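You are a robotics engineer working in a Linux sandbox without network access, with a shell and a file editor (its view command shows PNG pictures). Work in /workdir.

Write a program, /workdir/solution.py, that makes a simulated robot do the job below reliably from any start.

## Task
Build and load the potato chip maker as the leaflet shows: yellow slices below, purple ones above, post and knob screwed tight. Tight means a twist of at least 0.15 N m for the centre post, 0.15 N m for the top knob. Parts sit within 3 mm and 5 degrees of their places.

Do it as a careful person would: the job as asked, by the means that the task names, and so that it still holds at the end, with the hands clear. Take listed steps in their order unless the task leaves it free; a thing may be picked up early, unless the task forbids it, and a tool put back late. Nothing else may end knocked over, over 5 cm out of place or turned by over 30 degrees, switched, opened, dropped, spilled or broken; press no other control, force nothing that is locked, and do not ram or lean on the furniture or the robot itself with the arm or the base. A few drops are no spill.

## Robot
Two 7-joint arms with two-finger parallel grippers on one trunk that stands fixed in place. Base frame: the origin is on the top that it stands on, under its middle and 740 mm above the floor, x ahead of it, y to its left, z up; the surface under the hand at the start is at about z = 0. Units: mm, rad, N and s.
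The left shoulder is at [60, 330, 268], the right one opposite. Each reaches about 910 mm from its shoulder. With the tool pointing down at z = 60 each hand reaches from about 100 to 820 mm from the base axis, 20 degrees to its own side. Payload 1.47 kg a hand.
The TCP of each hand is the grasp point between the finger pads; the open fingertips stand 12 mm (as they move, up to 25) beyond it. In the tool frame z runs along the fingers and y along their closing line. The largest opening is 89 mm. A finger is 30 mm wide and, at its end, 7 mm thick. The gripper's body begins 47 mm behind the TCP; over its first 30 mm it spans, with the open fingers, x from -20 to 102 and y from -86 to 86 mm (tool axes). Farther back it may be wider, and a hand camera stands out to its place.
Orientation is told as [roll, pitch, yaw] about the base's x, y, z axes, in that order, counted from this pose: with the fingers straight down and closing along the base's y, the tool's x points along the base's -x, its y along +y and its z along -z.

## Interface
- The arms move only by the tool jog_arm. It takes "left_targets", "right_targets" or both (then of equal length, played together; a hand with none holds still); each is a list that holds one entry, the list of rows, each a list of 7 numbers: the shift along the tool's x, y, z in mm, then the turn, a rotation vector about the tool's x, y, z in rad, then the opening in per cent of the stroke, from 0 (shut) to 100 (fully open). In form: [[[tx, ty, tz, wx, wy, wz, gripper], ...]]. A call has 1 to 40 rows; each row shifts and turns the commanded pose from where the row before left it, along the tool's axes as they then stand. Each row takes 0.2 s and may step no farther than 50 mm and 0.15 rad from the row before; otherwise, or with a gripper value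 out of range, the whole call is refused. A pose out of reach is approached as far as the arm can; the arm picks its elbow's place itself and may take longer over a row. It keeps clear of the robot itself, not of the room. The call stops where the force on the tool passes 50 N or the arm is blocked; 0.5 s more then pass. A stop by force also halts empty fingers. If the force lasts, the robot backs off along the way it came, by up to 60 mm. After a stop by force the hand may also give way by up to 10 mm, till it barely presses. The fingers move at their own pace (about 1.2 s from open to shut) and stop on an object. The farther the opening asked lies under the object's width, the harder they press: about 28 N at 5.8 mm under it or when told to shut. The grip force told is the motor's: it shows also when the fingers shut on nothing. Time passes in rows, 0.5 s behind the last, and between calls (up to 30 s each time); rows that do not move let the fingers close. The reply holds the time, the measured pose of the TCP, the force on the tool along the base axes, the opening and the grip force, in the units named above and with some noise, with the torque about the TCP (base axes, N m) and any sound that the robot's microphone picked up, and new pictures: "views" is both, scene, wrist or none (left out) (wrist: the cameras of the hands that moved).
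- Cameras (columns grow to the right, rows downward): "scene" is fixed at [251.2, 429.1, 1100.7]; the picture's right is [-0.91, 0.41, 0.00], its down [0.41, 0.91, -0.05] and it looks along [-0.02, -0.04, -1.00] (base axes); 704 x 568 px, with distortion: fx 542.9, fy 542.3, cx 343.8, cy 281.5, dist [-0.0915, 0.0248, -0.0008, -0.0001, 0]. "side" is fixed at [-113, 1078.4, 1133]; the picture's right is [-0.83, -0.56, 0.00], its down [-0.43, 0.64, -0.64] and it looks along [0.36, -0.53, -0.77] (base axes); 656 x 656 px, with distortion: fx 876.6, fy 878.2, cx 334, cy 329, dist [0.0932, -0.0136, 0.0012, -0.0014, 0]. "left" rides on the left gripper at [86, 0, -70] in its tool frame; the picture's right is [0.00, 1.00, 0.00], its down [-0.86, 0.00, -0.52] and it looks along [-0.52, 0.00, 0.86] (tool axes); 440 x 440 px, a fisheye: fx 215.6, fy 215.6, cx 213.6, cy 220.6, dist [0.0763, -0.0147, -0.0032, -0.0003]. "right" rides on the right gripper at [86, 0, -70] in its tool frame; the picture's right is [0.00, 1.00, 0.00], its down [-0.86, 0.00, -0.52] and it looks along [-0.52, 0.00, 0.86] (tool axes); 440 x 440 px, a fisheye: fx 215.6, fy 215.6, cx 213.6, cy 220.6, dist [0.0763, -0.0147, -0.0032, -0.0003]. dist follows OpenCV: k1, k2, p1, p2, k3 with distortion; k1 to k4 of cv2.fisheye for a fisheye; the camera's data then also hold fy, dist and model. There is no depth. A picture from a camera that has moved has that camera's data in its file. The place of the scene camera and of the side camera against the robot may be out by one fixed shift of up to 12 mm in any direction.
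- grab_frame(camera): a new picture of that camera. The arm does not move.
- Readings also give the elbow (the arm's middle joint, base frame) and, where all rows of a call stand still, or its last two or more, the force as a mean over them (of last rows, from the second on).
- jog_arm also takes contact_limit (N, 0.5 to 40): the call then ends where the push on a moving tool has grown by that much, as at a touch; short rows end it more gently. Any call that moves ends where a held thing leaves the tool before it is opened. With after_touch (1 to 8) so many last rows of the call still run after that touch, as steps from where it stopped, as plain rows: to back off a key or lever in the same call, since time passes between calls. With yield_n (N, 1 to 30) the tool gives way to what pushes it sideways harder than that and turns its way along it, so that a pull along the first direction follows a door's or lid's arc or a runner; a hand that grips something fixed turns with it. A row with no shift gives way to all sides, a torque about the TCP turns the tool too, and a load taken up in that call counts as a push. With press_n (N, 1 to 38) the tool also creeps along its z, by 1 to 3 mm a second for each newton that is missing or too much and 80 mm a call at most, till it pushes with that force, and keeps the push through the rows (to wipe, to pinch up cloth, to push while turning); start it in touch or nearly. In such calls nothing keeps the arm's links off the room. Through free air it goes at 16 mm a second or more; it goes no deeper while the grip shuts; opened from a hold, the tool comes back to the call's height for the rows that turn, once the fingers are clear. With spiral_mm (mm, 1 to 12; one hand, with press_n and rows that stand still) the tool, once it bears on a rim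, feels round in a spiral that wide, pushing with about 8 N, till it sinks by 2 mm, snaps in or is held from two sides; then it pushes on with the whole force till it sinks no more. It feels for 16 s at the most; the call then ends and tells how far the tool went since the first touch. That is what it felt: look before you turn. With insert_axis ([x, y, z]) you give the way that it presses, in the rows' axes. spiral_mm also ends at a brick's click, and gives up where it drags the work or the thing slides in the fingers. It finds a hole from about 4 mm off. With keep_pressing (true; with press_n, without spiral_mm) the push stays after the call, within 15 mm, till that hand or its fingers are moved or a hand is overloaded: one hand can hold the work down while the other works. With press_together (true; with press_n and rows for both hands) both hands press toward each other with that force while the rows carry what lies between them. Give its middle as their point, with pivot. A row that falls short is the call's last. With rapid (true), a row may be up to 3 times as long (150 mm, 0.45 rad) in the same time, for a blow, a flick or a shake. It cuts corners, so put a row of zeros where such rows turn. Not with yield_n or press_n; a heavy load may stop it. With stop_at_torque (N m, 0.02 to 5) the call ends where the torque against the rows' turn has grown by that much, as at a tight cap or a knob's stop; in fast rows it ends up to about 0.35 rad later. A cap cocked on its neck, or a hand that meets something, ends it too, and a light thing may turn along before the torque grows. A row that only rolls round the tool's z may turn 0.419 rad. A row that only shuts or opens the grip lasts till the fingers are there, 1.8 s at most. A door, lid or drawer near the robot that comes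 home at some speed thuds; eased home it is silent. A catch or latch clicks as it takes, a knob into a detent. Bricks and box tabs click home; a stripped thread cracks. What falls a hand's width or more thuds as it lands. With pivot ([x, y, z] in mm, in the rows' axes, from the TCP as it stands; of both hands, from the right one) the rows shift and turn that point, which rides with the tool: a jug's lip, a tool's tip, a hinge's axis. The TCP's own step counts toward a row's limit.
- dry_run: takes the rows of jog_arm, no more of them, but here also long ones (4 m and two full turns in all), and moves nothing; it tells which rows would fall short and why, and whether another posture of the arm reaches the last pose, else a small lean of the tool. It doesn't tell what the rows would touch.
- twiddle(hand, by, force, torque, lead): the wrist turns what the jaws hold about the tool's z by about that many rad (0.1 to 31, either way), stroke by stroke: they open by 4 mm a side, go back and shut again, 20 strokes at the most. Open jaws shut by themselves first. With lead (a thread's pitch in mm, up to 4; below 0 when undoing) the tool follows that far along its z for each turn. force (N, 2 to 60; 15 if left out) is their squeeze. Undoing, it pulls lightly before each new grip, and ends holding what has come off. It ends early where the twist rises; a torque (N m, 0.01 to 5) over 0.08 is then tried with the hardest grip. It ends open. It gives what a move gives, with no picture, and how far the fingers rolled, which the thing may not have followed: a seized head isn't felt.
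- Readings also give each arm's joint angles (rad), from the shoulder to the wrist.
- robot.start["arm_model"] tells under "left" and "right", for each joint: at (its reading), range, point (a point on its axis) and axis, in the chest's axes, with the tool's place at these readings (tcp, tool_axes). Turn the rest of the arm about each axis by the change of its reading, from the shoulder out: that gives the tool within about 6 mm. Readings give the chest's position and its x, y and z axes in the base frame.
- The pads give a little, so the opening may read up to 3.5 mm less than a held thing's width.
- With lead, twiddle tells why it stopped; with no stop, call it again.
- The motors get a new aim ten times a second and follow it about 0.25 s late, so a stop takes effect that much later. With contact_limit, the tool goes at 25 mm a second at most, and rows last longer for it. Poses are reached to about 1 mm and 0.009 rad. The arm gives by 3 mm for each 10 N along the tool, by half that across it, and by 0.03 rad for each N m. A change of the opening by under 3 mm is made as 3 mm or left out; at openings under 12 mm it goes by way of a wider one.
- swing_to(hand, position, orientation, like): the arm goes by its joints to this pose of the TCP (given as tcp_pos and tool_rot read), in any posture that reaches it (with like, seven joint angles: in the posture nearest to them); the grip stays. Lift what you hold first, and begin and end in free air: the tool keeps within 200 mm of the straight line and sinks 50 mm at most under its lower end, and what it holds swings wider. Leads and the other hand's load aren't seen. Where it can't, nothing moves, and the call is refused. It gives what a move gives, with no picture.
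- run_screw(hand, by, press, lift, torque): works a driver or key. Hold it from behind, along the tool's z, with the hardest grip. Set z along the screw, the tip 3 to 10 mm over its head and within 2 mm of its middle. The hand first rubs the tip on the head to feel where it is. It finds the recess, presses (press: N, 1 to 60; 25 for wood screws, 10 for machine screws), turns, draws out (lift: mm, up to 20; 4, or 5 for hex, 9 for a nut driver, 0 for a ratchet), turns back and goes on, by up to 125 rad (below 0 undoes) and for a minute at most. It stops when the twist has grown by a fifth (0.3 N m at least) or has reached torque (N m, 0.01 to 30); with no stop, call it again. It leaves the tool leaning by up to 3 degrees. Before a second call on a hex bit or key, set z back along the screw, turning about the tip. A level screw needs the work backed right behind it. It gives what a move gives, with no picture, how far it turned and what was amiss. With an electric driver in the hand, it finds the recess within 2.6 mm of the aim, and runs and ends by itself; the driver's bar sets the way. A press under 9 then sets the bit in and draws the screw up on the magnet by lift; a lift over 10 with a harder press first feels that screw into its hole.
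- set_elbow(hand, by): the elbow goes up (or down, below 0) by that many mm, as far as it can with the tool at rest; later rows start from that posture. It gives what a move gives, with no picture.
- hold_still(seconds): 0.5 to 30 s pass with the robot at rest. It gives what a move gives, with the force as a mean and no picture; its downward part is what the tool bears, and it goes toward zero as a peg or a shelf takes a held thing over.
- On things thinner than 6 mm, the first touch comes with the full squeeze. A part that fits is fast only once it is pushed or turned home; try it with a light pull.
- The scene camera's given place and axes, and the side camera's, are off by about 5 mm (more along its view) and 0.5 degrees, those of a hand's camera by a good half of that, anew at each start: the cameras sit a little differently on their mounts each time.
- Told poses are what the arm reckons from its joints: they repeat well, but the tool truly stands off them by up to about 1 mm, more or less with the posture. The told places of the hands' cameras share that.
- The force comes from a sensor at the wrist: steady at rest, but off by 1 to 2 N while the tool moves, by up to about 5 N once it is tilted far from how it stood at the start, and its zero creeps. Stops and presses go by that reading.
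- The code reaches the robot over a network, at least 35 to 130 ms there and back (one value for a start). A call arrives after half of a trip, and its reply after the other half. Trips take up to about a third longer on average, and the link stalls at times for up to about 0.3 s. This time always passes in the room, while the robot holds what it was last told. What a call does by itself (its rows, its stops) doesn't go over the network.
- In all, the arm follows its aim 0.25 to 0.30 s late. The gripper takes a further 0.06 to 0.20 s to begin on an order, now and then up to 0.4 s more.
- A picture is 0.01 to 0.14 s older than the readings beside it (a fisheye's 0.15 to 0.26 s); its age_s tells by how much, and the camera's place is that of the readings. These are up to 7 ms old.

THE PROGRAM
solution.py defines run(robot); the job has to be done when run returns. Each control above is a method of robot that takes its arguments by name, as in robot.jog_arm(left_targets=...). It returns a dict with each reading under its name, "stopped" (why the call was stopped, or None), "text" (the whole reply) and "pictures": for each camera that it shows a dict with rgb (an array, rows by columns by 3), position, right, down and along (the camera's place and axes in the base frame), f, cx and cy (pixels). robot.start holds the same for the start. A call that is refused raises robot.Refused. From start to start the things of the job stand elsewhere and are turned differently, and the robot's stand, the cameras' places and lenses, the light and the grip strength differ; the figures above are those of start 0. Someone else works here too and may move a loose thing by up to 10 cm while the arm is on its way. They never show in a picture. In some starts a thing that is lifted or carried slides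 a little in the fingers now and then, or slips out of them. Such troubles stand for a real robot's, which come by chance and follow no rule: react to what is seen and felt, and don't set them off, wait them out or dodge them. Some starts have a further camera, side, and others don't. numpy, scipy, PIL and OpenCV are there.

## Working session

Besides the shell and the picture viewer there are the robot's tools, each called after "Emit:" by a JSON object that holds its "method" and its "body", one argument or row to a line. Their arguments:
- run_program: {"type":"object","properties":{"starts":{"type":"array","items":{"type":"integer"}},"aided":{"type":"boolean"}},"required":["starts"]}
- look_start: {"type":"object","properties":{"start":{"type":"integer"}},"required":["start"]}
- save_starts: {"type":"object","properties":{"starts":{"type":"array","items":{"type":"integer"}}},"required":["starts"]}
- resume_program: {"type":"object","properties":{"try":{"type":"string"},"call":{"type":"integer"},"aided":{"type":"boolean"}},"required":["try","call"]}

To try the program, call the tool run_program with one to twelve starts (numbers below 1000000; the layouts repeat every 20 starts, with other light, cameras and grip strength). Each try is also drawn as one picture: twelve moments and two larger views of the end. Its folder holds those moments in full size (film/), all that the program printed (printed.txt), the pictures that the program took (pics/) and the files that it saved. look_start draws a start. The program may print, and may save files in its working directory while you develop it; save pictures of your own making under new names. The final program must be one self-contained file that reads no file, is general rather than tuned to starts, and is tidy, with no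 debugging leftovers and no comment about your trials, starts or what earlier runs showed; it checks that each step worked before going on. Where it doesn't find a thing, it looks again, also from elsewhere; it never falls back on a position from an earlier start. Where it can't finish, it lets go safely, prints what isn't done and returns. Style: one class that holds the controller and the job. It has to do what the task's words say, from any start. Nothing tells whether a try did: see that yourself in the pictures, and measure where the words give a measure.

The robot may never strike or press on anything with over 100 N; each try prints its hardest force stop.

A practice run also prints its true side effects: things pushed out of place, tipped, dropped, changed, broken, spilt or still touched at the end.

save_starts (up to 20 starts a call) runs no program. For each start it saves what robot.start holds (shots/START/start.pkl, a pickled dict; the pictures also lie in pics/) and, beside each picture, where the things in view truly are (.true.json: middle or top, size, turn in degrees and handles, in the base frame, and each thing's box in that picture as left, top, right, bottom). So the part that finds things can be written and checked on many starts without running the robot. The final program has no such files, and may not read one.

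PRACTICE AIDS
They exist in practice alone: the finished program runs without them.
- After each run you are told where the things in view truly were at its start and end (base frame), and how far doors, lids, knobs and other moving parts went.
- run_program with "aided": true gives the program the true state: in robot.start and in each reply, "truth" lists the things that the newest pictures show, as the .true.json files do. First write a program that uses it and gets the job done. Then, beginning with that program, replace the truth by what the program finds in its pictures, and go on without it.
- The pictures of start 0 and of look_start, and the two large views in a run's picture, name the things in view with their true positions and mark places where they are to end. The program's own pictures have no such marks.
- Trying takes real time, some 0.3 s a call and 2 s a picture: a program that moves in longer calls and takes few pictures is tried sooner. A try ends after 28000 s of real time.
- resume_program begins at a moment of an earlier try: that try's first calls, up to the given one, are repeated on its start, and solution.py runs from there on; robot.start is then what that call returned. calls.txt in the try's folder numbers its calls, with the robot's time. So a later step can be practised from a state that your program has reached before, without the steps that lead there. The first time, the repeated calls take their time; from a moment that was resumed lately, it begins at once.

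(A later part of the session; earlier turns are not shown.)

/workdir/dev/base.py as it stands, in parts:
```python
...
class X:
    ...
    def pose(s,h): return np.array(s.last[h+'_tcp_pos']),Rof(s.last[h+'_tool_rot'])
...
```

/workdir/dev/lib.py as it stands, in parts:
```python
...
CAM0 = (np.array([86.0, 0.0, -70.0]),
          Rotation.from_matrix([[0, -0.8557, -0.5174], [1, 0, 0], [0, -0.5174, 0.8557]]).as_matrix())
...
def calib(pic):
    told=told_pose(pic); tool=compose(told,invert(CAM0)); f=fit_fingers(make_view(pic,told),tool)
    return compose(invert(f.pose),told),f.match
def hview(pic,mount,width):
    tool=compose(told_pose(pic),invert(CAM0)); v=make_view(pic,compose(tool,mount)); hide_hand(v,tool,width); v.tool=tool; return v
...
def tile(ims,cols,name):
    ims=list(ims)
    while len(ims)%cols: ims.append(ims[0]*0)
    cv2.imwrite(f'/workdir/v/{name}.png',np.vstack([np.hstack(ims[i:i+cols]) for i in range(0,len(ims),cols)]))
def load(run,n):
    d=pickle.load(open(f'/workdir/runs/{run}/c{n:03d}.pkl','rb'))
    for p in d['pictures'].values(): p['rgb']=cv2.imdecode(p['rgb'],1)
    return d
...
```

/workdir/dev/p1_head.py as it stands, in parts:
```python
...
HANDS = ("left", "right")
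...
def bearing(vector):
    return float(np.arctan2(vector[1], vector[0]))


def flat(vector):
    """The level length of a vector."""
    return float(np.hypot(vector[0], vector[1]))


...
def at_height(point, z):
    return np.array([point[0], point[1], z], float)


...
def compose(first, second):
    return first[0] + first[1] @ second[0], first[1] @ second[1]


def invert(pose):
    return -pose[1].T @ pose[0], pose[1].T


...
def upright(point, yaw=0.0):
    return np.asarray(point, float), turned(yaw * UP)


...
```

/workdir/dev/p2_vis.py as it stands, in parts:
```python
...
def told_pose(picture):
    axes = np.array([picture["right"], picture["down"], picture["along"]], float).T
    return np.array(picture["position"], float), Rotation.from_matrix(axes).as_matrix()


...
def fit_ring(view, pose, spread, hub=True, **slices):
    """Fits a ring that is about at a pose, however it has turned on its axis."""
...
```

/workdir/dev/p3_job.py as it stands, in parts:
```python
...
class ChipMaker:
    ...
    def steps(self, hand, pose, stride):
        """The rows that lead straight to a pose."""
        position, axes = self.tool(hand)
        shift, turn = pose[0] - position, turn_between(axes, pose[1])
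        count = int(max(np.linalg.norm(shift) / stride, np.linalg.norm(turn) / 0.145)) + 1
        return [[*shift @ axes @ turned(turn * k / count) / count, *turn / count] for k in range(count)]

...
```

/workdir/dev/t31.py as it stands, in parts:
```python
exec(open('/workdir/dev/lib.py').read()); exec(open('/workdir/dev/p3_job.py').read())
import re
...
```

```bash
cd /workdir; cat > dev/ends.py <<'EOF'
import sys
exec(open('/workdir/dev/lib.py').read())
ims=[]
for r in sorted(glob.glob(f'/workdir/runs/{sys.argv[1]}_start*')):
    f=sorted(glob.glob(r+'/pics/*.png'),key=lambda f:int(f.split('/')[-1].split('_')[0]))[-1]
    im=cv2.resize(cv2.imread(f)[0:220,105:325],None,fx=1.4,fy=1.4); im=np.clip(im*(200/np.percentile(im,98)),0,255).astype(np.uint8)
    cv2.putText(im,r[-3:],(4,18),0,.6,(0,255,255),2); ims.append(im)
tile(ims,5,'ends')
EOF
python3 dev/ends.py '07[34]'
```

```text
(no output)
```

View /workdir/v/ends.png

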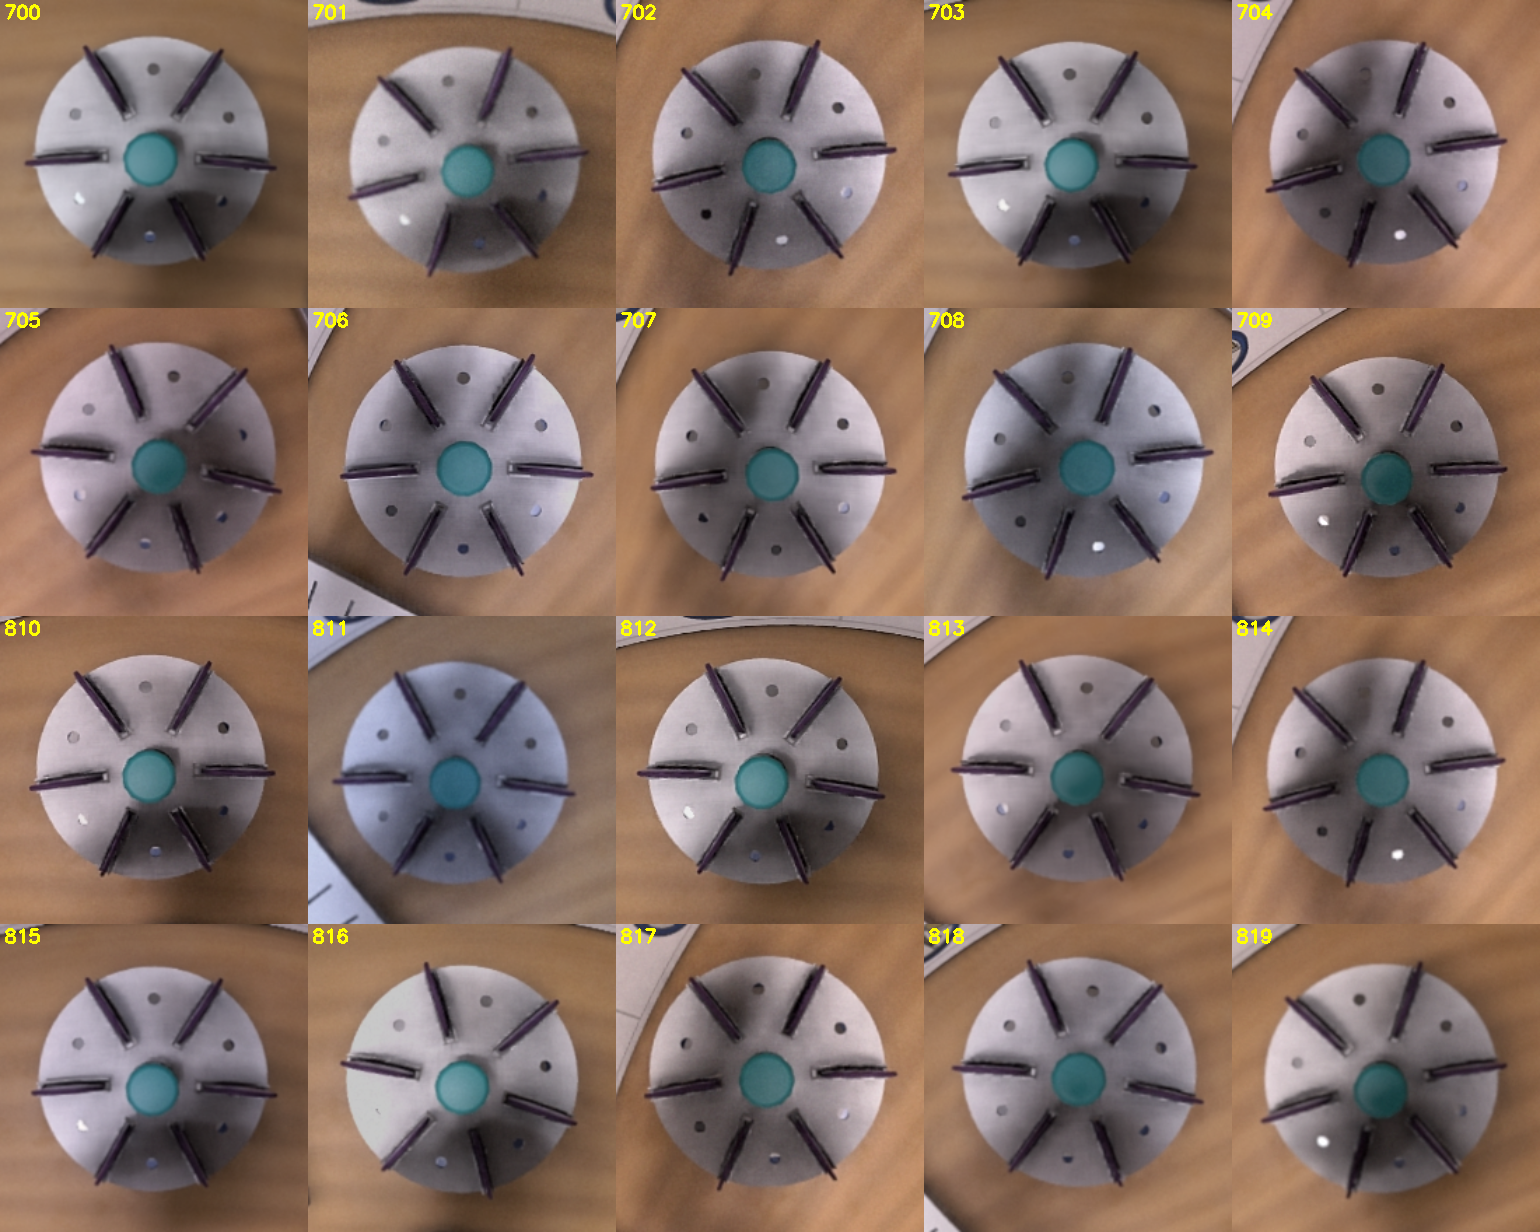

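View /workdir/runs/073_start706/film.png

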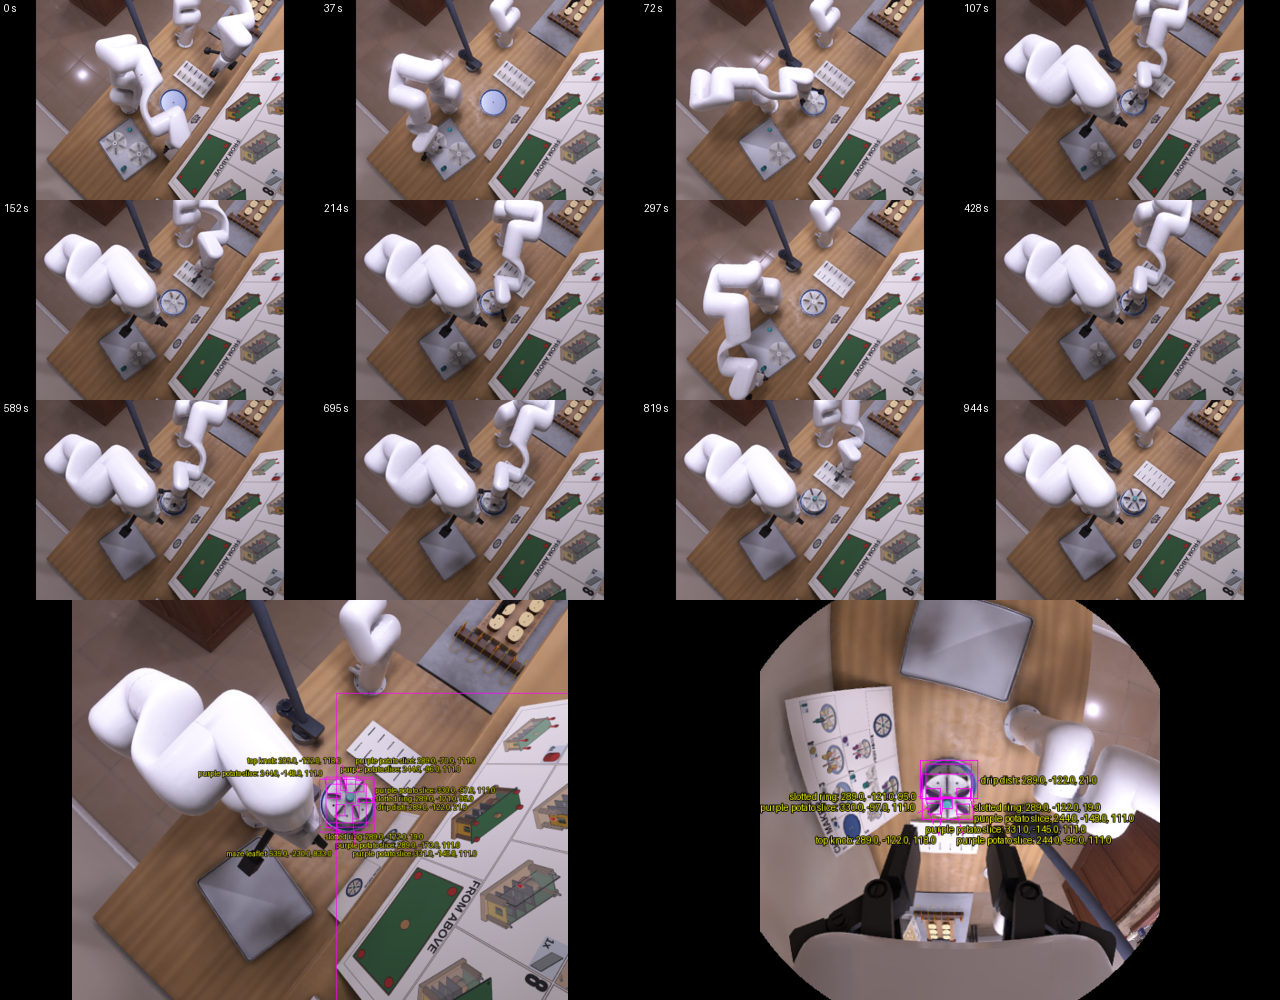

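```bash
cd /workdir; cat > dev/t816.py <<'EOF'
exec(open('/workdir/dev/lib.py').read())
def pics(run):
    for f in sorted(glob.glob(f'/workdir/runs/{run}/pics/*.png'),key=lambda f:int(f.split('/')[-1].split('_')[0])):
        h=f.split('_')[-1][:-4]
        if h in HANDS:
            p=json.load(open(f[:-3]+'json')); p['rgb']=cv2.imread(f)[...,::-1]; yield f.split('/')[-1],h,p
def trace(run,dish,yaw):
    M={}; ims=[]
    for n,h,p in pics(run):
        if h not in M: M[h]=calib(p)[0]
        tool=compose(told_pose(p),invert(CAM0))
        if flat(tool[0]-dish)>90 or tool[0][2]<120: continue
        v=hview(p,M[h],60)
        f=fit_ring(v,upright(at_height(dish,86),np.radians(yaw)),[3,3,.3,.002,.002,.05],hub=False)
        if f.match>.5:
            print(n,tool[0].round(),f.pose[0].round(1),round(np.degrees(bearing(f.pose[1][:,0])),1),round(f.match,2))
            im=p['rgb'][...,::-1].copy(); cv2.putText(im,n,(4,18),0,.6,(0,255,255),2); ims.append(im[:330,50:390])
    return ims
ims=trace('074_start816',np.array([285,307,0.]),-40)[:9]
last=None
for n,h,p in pics('073_start706'):
    c=np.array(p['position'])
    if flat(c-[289,-122,0])<20 and abs(c[2]-215)<5: last=n,p
im=last[1]['rgb'][...,::-1].copy(); cv2.putText(im,'706 '+last[0],(54,18),0,.6,(0,255,255),2)
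tile(ims+[im[:330,50:390]],5,'e816')
EOF
python3 dev/t816.py
```

```text
476_left.png [210. 308. 221.] [285.6 308.2  86.4] -32.2 0.78
504_left.png [286. 308. 169.] [285.6 307.8  86.4] -32.2 0.68
510_left.png [285. 308. 168.] [285.5 307.9  86.5] -32.2 0.69
519_left.png [286. 307. 169.] [285.5 307.8  86.4] -32.2 0.68
529_left.png [286. 308. 169.] [285.4 307.9  86.5] -32.1 0.69
538_left.png [283. 307. 193.] [285.1 307.8  86.3] -32.4 0.83
541_left.png [284. 308. 144.] [284.9 307.9  86.6] -32.1 0.71
543_left.png [284. 308. 144.] [284.5 307.8  86.4] -38.8 0.61
632_left.png [284. 307. 183.] [282.7 307.5  86.2] -45.8 0.82
635_left.png [209. 307. 221.] [283.8 307.3  86.6] -45.5 0.81
652_left.png [213. 332. 221.] [284.1 307.1  86.6] -45.6 0.81
692_right.png [270. 259. 190.] [283.9 306.1  86.6] -45.6 0.89
718_left.png [236. 294. 190.] [283.6 307.4  86.5] -45.4 0.78
736_left.png [247. 342. 190.] [283.7 306.6  86.5] -45.5 0.74
752_left.png [213. 331. 221.] [284.1 306.9  86.5] -45.1 0.67
766_left.png [297. 356. 190.] [283.2 307.5  86.1] -45.3 0.75
787_left.png [319. 272. 190.] [284.1 307.   86.1] -45.5 0.72
804_left.png [332. 321. 190.] [283.7 307.6  86. ] -45.1 0.73
813_left.png [209. 308. 221.] [283.8 307.1  86.4] -43.3 0.66
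```

View /workdir/v/e816.png

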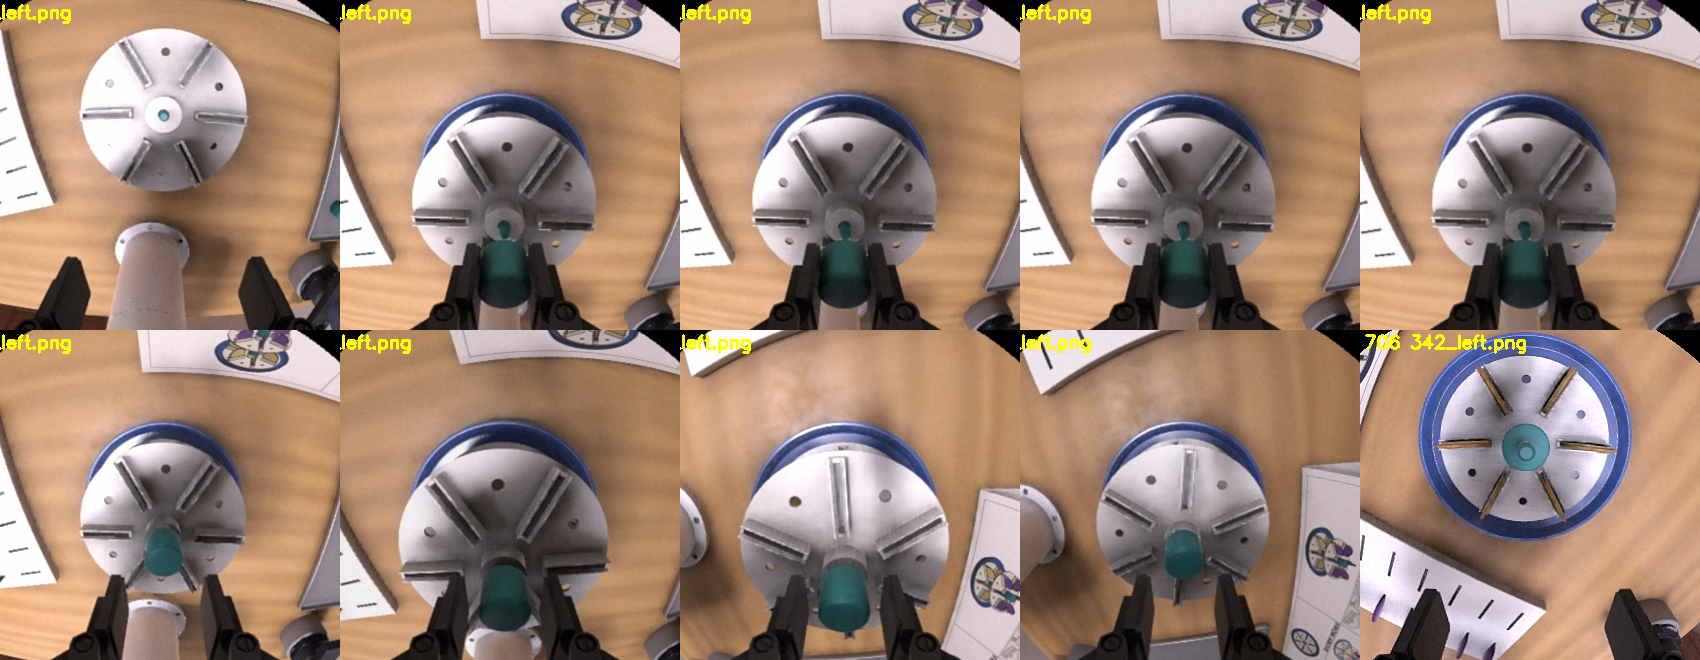

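```bash
cd /workdir; awk '{d=$2-p; p=$2; if ($1>465 && $1<595) printf "%s:%.1f%s ", $1, d, ($4=="jog_arm"?"":"S")}' runs/074_start816/calls.txt; echo; grep -E "stroke|stands" runs/072_start22/log.txt | cut -c1-150; grep -E "stroke|stands" runs/071_start45/log.txt | cut -c1-150
```

```text
466:0.8 467:0.8 468:0.8 469:1.2 470:0.8 471:0.8 472:0.8 473:1.9 474:1.4 475:0.8 476:0.8 477:0.9 478:1.1 479:0.8 480:0.9 481:0.8 482:3.0 483:1.5 484:1.4 485:1.4 486:0.9 487:3.2 488:0.9 489:0.8 490:2.9 491:0.8 492:1.0 493:1.6 494:4.6 495:1.4 496:2.5 497:0.8 498:1.4 499:4.6 500:2.1 501:2.4 502:0.8 503:0.9 504:0.8 505:1.4 506:4.6 507:1.9 508:2.4 509:0.8 510:0.8 511:0.9 512:0.8 513:1.7 514:4.6 515:1.4 516:2.4 517:0.8 518:0.8 519:1.6 520:4.7 521:1.8 522:2.4 523:0.9 524:1.4 525:4.6 526:1.9 527:2.4 528:0.8 529:1.0 530:0.8 531:0.8 532:1.6 533:4.7 534:1.8 535:2.4 536:0.8 537:1.5 538:4.7 539:1.4 540:2.4 541:0.9 542:1.4 543:4.6 544:1.2 545:2.4 546:0.8 547:0.9 548:1.4 549:4.6 550:1.9 551:2.4 552:0.8 553:1.4 554:4.7 555:1.8 556:2.4 557:0.9 558:0.8 559:0.8 560:0.9 561:1.5 562:8.6 563:1.6 564:2.4 565:0.9 566:0.8 567:1.6 568:7.1 569:1.5 570:2.5 571:0.8 572:1.4 573:3.4 574:1.4 575:1.4 576:0.8 577:1.4 578:2.0S 579:0.9 580:2.1S 581:0.8 582:2.6S 583:2.5 584:0.8 585:1.3 586:0.8 587:0.8 588:0.8 589:2.2 590:1.6 591:1.3 592:1.3 593:1.5S 594:2.1S 
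[92 590.7] stands [323.76 -29.38 108.68] 1.0 0.9
[100 605.8] stroke 3.15 [325.01 -30.89 125.5 ] [-1.2, -0.3, 2.8] [0.23, -0.1, 0.0]
[108 619.0] stroke 3.15 [324.87 -30.69 125.7 ] [-2.1, -2.9, 1.9] [-0.09, -0.16, 0.0]
[116 632.2] stroke 3.14 [324.87 -30.98 124.05] [-2.2, -2.9, 2.8] [0.18, -0.05, -0.01]
[121 642.8] stroke 3.14 [325.   -30.95 123.8 ] [-1.8, 2.3, 3.4] [0.13, -0.16, 0.0]
[126 653.7] stroke 3.14 [325.01 -30.92 123.05] [-1.8, -0.4, 3.0] [0.14, -0.15, 0.0]
[132 665.1] stroke 3.15 [324.95 -30.9  122.  ] [-0.5, -1.4, 0.6] [0.17, -0.14, 0.0]
[137 675.6] stroke 3.15 [324.89 -30.87 121.3 ] [-1.6, -0.5, 3.0] [0.19, -0.13, 0.01]
[142 686.2] stroke 3.15 [324.82 -30.88 120.4 ] [-2.0, -0.3, 3.3] [0.18, -0.1, 0.01]
[149 698.5] stroke 3.14 [324.89 -30.79 120.35] [-1.1, -4.0, 3.1] [0.36, 0.07, 0.0]
[155 709.9] stroke 3.14 [324.99 -30.79 119.4 ] [-1.6, -0.5, 2.9] [0.15, -0.11, 0.0]
[160 720.7] stroke 3.14 [324.88 -31.05 119.5 ] [-2.3, 0.0, 2.8] [0.21, -0.07, 0.0]
[168 737.7] stroke 1.98 [324.45 -30.8  118.6 ] [-3.8, 4.0, 9.4] [0.19, -0.04, 0.01]
[176 752.9] stroke 1.23 [324.46 -30.78 118.35] [-0.2, -0.1, 0.7] [0.15, -0.13, -0.1]
[184 763.0] stroke 0.03 [324.47 -31.42 118.  ] [-0.4, -1.4, -0.3] [0.09, -0.14, -0.11]
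[187 766.3] stands [323.97 -32.25 102.38] 1.0 0.88
[121 194.4] stands [281.4  148.05  37.61] 1.0 0.88
[132 214.2] stroke 3.14 [280.71 147.29  79.65] [-1.9, 0.4, 2.6] [0.02, -0.07, 0.01]
[140 227.8] stroke 3.15 [280.67 147.21  77.7 ] [1.4, -2.2, 3.5] [0.06, -0.01, 0.04]
[148 241.0] stroke 3.15 [280.41 146.9   76.95] [-0.4, -0.9, 3.5] [-0.16, -0.27, 0.01]
[155 253.6] stroke 3.14 [280.4  146.81  74.1 ] [-2.1, 1.9, 2.5] [-0.2, 0.09, 0.02]
[163 267.2] stroke 3.14 [280.45 146.92  74.05] [-1.9, 1.6, 2.3] [-0.01, 0.01, 0.02]
[169 282.9] stroke 1.97 [280.5  146.71  71.7 ] [-2.8, -7.6, 9.2] [0.01, -0.02, 0.02]
[176 297.6] stroke 1.25 [280.79 146.33  71.  ] [-0.4, -0.7, 0.1] [0.02, -0.35, -0.2]
[181 305.6] stroke 0.02 [281.09 146.3   71.  ] [-0.1, 0.2, 1.1] [-0.23, -0.03, -0.15]
[184 309.8] stands [278.4  146.76  29.91] 1.0 0.68
[271 449.1] stands [281.29 147.32 111.17] 1.0 0.86
[280 465.7] stroke 3.15 [280.8  146.31 125.55] [-0.4, -1.0, 2.9] [0.01, -0.04, 0.01]
[286 477.4] stroke 3.14 [280.83 146.18 124.2 ] [-0.6, -0.6, 2.5] [0.0, -0.01, 0.01]
[291 488.2] stroke 3.14 [280.81 146.29 124.65] [-0.4, -0.7, 2.5] [0.03, -0.01, 0.01]
[299 501.9] stroke 3.15 [280.67 146.03 124.  ] [0.8, -1.3, 3.2] [0.13, -0.12, 0.01]
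[304 512.9] stroke 3.14 [280.76 146.24 123.3 ] [-0.8, -1.1, 3.0] [0.0, -0.04, 0.03]
[311 525.5] stroke 3.15 [280.83 146.33 122.35] [-2.2, 0.4, 2.6] [0.09, 0.02, 0.0]
[319 538.8] stroke 3.14 [280.86 146.3  121.35] [-1.4, -2.3, 3.2] [0.11, -0.07, 0.01]
[325 550.4] stroke 3.15 [280.82 146.25 120.4 ] [-0.7, 0.3, 2.5] [-0.17, -0.13, 0.01]
[333 564.0] stroke 3.15 [280.87 146.33 121.1 ] [-0.8, -0.5, 2.9] [0.05, -0.04, 0.04]
[339 576.0] stroke 3.14 [280.76 146.43 119.65] [-3.0, -3.1, 3.6] [-0.05, -0.01, 0.01]
[347 589.9] stroke 3.15 [280.95 146.63 119.65] [-0.5, -1.3, 2.9] [0.04, -0.04, 0.01]
[355 607.5] stroke 1.98 [280.74 146.93 119.1 ] [-1.3, -4.0, 8.4] [0.07, -0.11, 0.02]
[360 620.9] stroke 1.18 [280.96 146.89 118.25] [-0.1, -1.1, 0.3] [0.12, -0.01, -0.12]
[368 631.8] stroke 0.03 [280.51 147.16 118.  ] [-0.5, -1.3, 0.1] [0.11, -0.03, 0.02]
[371 635.5] stands [279.06 147.01 105.37] 1.0 0.89
```

```bash
cd /workdir && cmp solution.py dev/final_v5.py && echo same && wc -l solution.py && python3 -c "import ast;ast.parse(open('solution.py').read());print('ok')" && grep -n -i -E "open\(|imwrite|imread|pickle|np\.load|truth|start [0-9]|debug|TODO" solution.py; grep -n "^class \|^def " solution.py; grep -n "#" solution.py | head -100
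```

```text
same
1669 solution.py
ok
41:def name_of(kind):
47:def wrap(angle, period=2 * np.pi):
51:def heading(angle):
55:def bearing(vector):
59:def flat(vector):
64:def unit(vector):
68:def at_height(point, z):
72:def turned(rotvec):
76:def turn_between(first, second):
81:def slant(axis):
86:def compose(first, second):
90:def invert(pose):
94:def apply(pose, points):
98:def raised(pose, by):
102:def backed(pose, by):
107:def upright(point, yaw=0.0):
111:def spun(pose, by):
116:def tool_axes(yaw, lean=0.0):
121:def closing_along(across, lean=0.0):
127:def righted(tool):
135:def tip_length(width):
140:def joint_angles(model, chest, poses):
167:def told_pose(picture):
172:def make_view(picture, pose):
197:def project(view, points):
212:def sample(image, pixels):
218:def in_sight(view, points):
222:def tinted(view, tint):
227:def paint(view, mask, points, value):
234:def hide_hand(view, tool, width):
248:def level_map(view, centre, half, step):
259:def circle(centre, radius, count):
264:def line(start, end, count):
269:def cylinder(radius, low, high):
273:def sheet(half_x, half_y, z):
279:def swollen(body, by):
283:def silhouette(body, eye, spacing=1.5):
300:def facing(curve, eye):
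306:def part_of(curve, keep, tint=None):
316:def placed(outline, pose):
322:def finger_outline(_eye):
332:def dish_outline(eye, covers=()):
342:def slit_outline(eye, top):
348:def spokes_outline(eye, filled=(), colour=None):
358:def ring_outline(eye, filled=(), colour=None, hub=True):
365:def rack_outline(eye, stock=()):
380:def solid_outline(kind):
394:def slotted_outline(colour):
405:def nearest_edges(view, pixels, normals, tint, reach):
425:def match_edges(view, outline, pose, reach):
440:def fit(views, outline, pose, spread, reaches=(6, 4, 2.5, 2)):
472:def fit_fingers(view, tool):
484:def best(fits):
488:def best_first(fits, seen, match):
495:def peaks(score, points, count, apart):
505:def circle_votes(view, image, centre, half, step, radius, soft):
521:def find_dish(view, outline, near, half):
528:def slot_bearing(view, foot):
539:def find_rings(views, near, half, tilt=0.0):
555:def fit_ring(view, pose, spread, hub=True, **slices):
566:def find_standing(view, kind, near, half):
580:def overlap(view, mask, body):
588:def find_fallen(views, kind, near, half):
617:def bore_shown(view, foot):
625:def right_way_round(views, kind, pose):
633:def find_rack(view, near, half):
652:def held_middle(view, tool, middle, colour):
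665:def slices_in(view, rack):
679:def slice_lean(view, slot, colour):
721:def grasps(kind, pose, leans=None):
732:def fallen_grasps(kind, pose):
765:def blocks_top(kind, hold):
771:def in_the_way(tool, opening, points):
780:class ChipMaker:
1668:def run(robot):
18:# The parts. Heights count from a part's foot; a slice's pose is that of its middle.
29:# The robot.
45:# ---------------------------------------------------------------- geometry
165:# ---------------------------------------------------------------- cameras
182:    green = (2 * g - r - b) / total  # wood is yellowish too, but less green than a slice
255:# ---------------------------------------------------------------- outlines
256:# An outline is a list of curves (points, tangents, tint) in the thing's own frame, as
257:# seen from an eye. The inside lies left of the tangent and has more of the tint.
403:# ---------------------------------------------------------------- fitting
691:# ---------------------------------------------------------------- the job
698:KNOB_AIM = 0.6    # how far the knob is aimed beyond the upper ring's middle, as the camera sees it
699:KNOB_DRAG = 0.05  # how far the knob takes the upper ring along as it is tightened
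706:LOOKOUTS = np.arange(-480.0, 481, 160)  # along the worktop, from the dish
710:# How things are held from above. The fingertips go beyond the height "at" of the thing,
711:# where there is room for that; leans (degrees) are tried where an upright tool cannot reach.
753:    elif abs(normal[2]) > 0.94:  # it lies flat, where only level fingertips catch its rim
787:        self.mount = {}                 # each hand camera's pose on its tool
788:        self.barred = {hand: [] for hand in HANDS}  # the postures that a swing did not get to
791:        self.known = {}                 # the poses of the things that were seen
792:        self.lost = {}                  # where things went missing
793:        self.clearings = []             # the free places, where parts have been taken away
794:        self.spent = []                 # the grasps that have not got hold of a fallen thing
795:        self.stock = {}                 # the colours in the rack's slots
796:        self.rings = []                 # how the rings on the dish are turned
797:        self.filled = [set(), set()]    # the filled slots of the lower and the upper ring
798:        self.gaps = {}                  # how far the post and the knob have still to go on their threads
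799:        self.failures = Counter()       # those of the present step, by the number of slices in place
806:    # ------------------------------------------------------------ moving
953:    # ------------------------------------------------------------ seeing
1083:    # ------------------------------------------------------------ holding
1133:            play = 0.0 if held.kind in COLOURS else 2.0  # a slice's rim is held by the very fingertips
1196:    # ------------------------------------------------------------ fetching what has fallen
1386:        if kind in COLOURS:  # the closing fingers are to push it into the other hand rather than out of it
1422:    # ------------------------------------------------------------ assembling
1495:        if not empty:  # a slice is round, so its free side may count as the top for the other hand
1536:            elif stocked >= empty or stocked and self.tries in (3, 5, 7):  # the others may hem a fallen one in
1596:            # Near the seat: slowly, and pressing harder, so that the dish does not turn along.
1613:    # ------------------------------------------------------------ the whole job
```

```bash
cd /workdir && grep -n "    def " solution.py; ls runs | tail -25; ls dev | head -80
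```

```text
383:    def outline(eye):
396:    def outline(eye):
449:    def moved(by):
452:    def misses(by):
734:    def posed(across, free):
783:    def __init__(self, robot):
802:    def tries(self):
808:    def tool(self, hand):
812:    def width(self, hand):
815:    def jog(self, hand, steps, views="none", **options):
825:    def steps(self, hand, pose, stride):
832:    def move(self, hand, pose, stride=45.0):
839:    def settle(self, hand, pose):
848:    def feel(self, hand, pose, force, stride=4.0):
853:    def lower(self, hand, pose, force, stride):
862:    def rise(self, hand, by):
865:    def set_fingers(self, hand, opening):
869:    def postures(self, hand, poses):
872:    def swing(self, hand, goal):
893:    def travel(self, hand, goal):
903:    def park(self, hand):
911:    def unpark(self, hand):
917:    def go(self, hand, goal):
923:    def elbow_room(self, hand, postures):
931:    def strain(self, hand, poses):
933:        def clearance(points, arm):
945:    def easiest(self, poses, hands=HANDS, extra=lambda hand: 0):
955:    def picture(self, hand):
959:    def calibrate(self, hand):
970:    def look(self, hand):
976:    def overlook(self, point, ahead, hands=HANDS):
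984:    def outline(self, kind):
991:    def detect(self, view, kind, near, half):
1003:    def search(self, kind):
1026:    def place(self, kind):
1031:    def confirm(self, views, kind):
1048:    def on_axis(self, height, yaw=0.0):
1052:    def slot(self, tier, k):
1055:    def see_ring(self, view):
1066:    def survey_ring(self, tier):
1074:    def survey_rack(self):
1085:    def holds(self, hand, width):
1090:    def check_hold(self, seen=True):
1096:    def take_hold(self, hand, kind, pose, width):
1105:    def grab(self, hand, kind, pose, grasp):
1114:    def let_go(self):
1119:    def carrying(self, pose):
1123:    def inspect_hold(self, view):
1145:    def take(self, kind, goal):
1149:        def arrival(hand):
1167:    def take_slice(self, colour):
1186:    def put_back(self):
1198:    def standing(self):
1206:    def clutter(self):
1216:    def rests(self, kind, pose):
1224:    def find_stray(self, kind, first_sight=True):
1255:    def slide_clear(self, colour, middle):
1257:        def ground(way):
1260:        def level(way):
1285:    def pick_up(self, kind, pose, views):
1287:        def cost(thing, tool, width):
1295:        def detours(one):
1333:    def touch_down(self, hand, kind, tool):
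1341:    def pinch_rim(self, hand, colour, pose, tool):
1358:    def set_aside(self, hand):
1371:    def reaches_thread(self, hand, kind):
1374:    def hand_over(self):
1402:    def fetch(self, kind, goal):
1424:    def hover(self, height, yaws):
1438:    def touch_tip(self, tip, yaws):
1452:    def slip_on(self, tier, yaws, depth):
1468:    def put_ring(self, tier):
1479:    def slot_grasps(self, tier, k):
1482:    def reach_slot(self, hand, tier, k):
1490:    def put_slice(self, tier):
1510:    def straighten(self, tier, k):
1522:    def load(self, tier):
1545:    def survey_full(self, tier):
1551:    def see_on_thread(self, hand, kind):
1565:    def straddle(self, hand, kind, yaw):
1567:        def grasp(foot, turn):
1582:    def screw_on(self, kind):
1615:    def back_off(self):
1628:    def attempt(self, step, *arguments):
1643:    def plan(self):
1654:    def run(self):
071_start28
071_start33
071_start38
071_start45
072_start22
073_start700
073_start701
073_start702
073_start703
073_start704
073_start705
073_start706
073_start707
073_start708
073_start709
074_start810
074_start811
074_start812
074_start813
074_start814
074_start815
074_start816
074_start817
074_start818
074_start819
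_e.py
_h.py
_h2.py
_h3.py
_h4.py
_h5.py
_h6.py
_k.py
_k2.py
_m.py
_r22.py
_r714.py
_res.py
ba.pkl
ba.py
base.py
cam.py
drag.py
e1.py
e2.py
e3.py
e4.py
e70.py
e71.py
e72.py
e73.py
ed1.py
ed2.py
ed3.py
ed4.py
ed5.py
ed6.py
ed7.py
ed8.py
ed9.py
ends.py
ev.sh
final.py
final_v1.py
final_v2.py
final_v3.py
final_v4.py
final_v5.py
fing.py
h_drop.py
h_pinch.py
h_rim.py
inh.py
lat.py
lib.py
mk.sh
p1_head.py
p2_v1.bak
p2_v2.bak
p2_v4.bak
p2_v7.bak
p2_v8.bak
p2_vis.py
p3_job.py
p3_v1.bak
p3_v2.bak
p3_v3.bak
p3_v4.bak
p3_v5.bak
p3_v6.bak
p3_v7.bak
p3_v8.bak
p4_dev.py
res.py
s507.png
sheet.py
sl.py
stray.py
strokes.py
sw.py
t1.py
t10.py
t11.py
t12.py
t13.py
```

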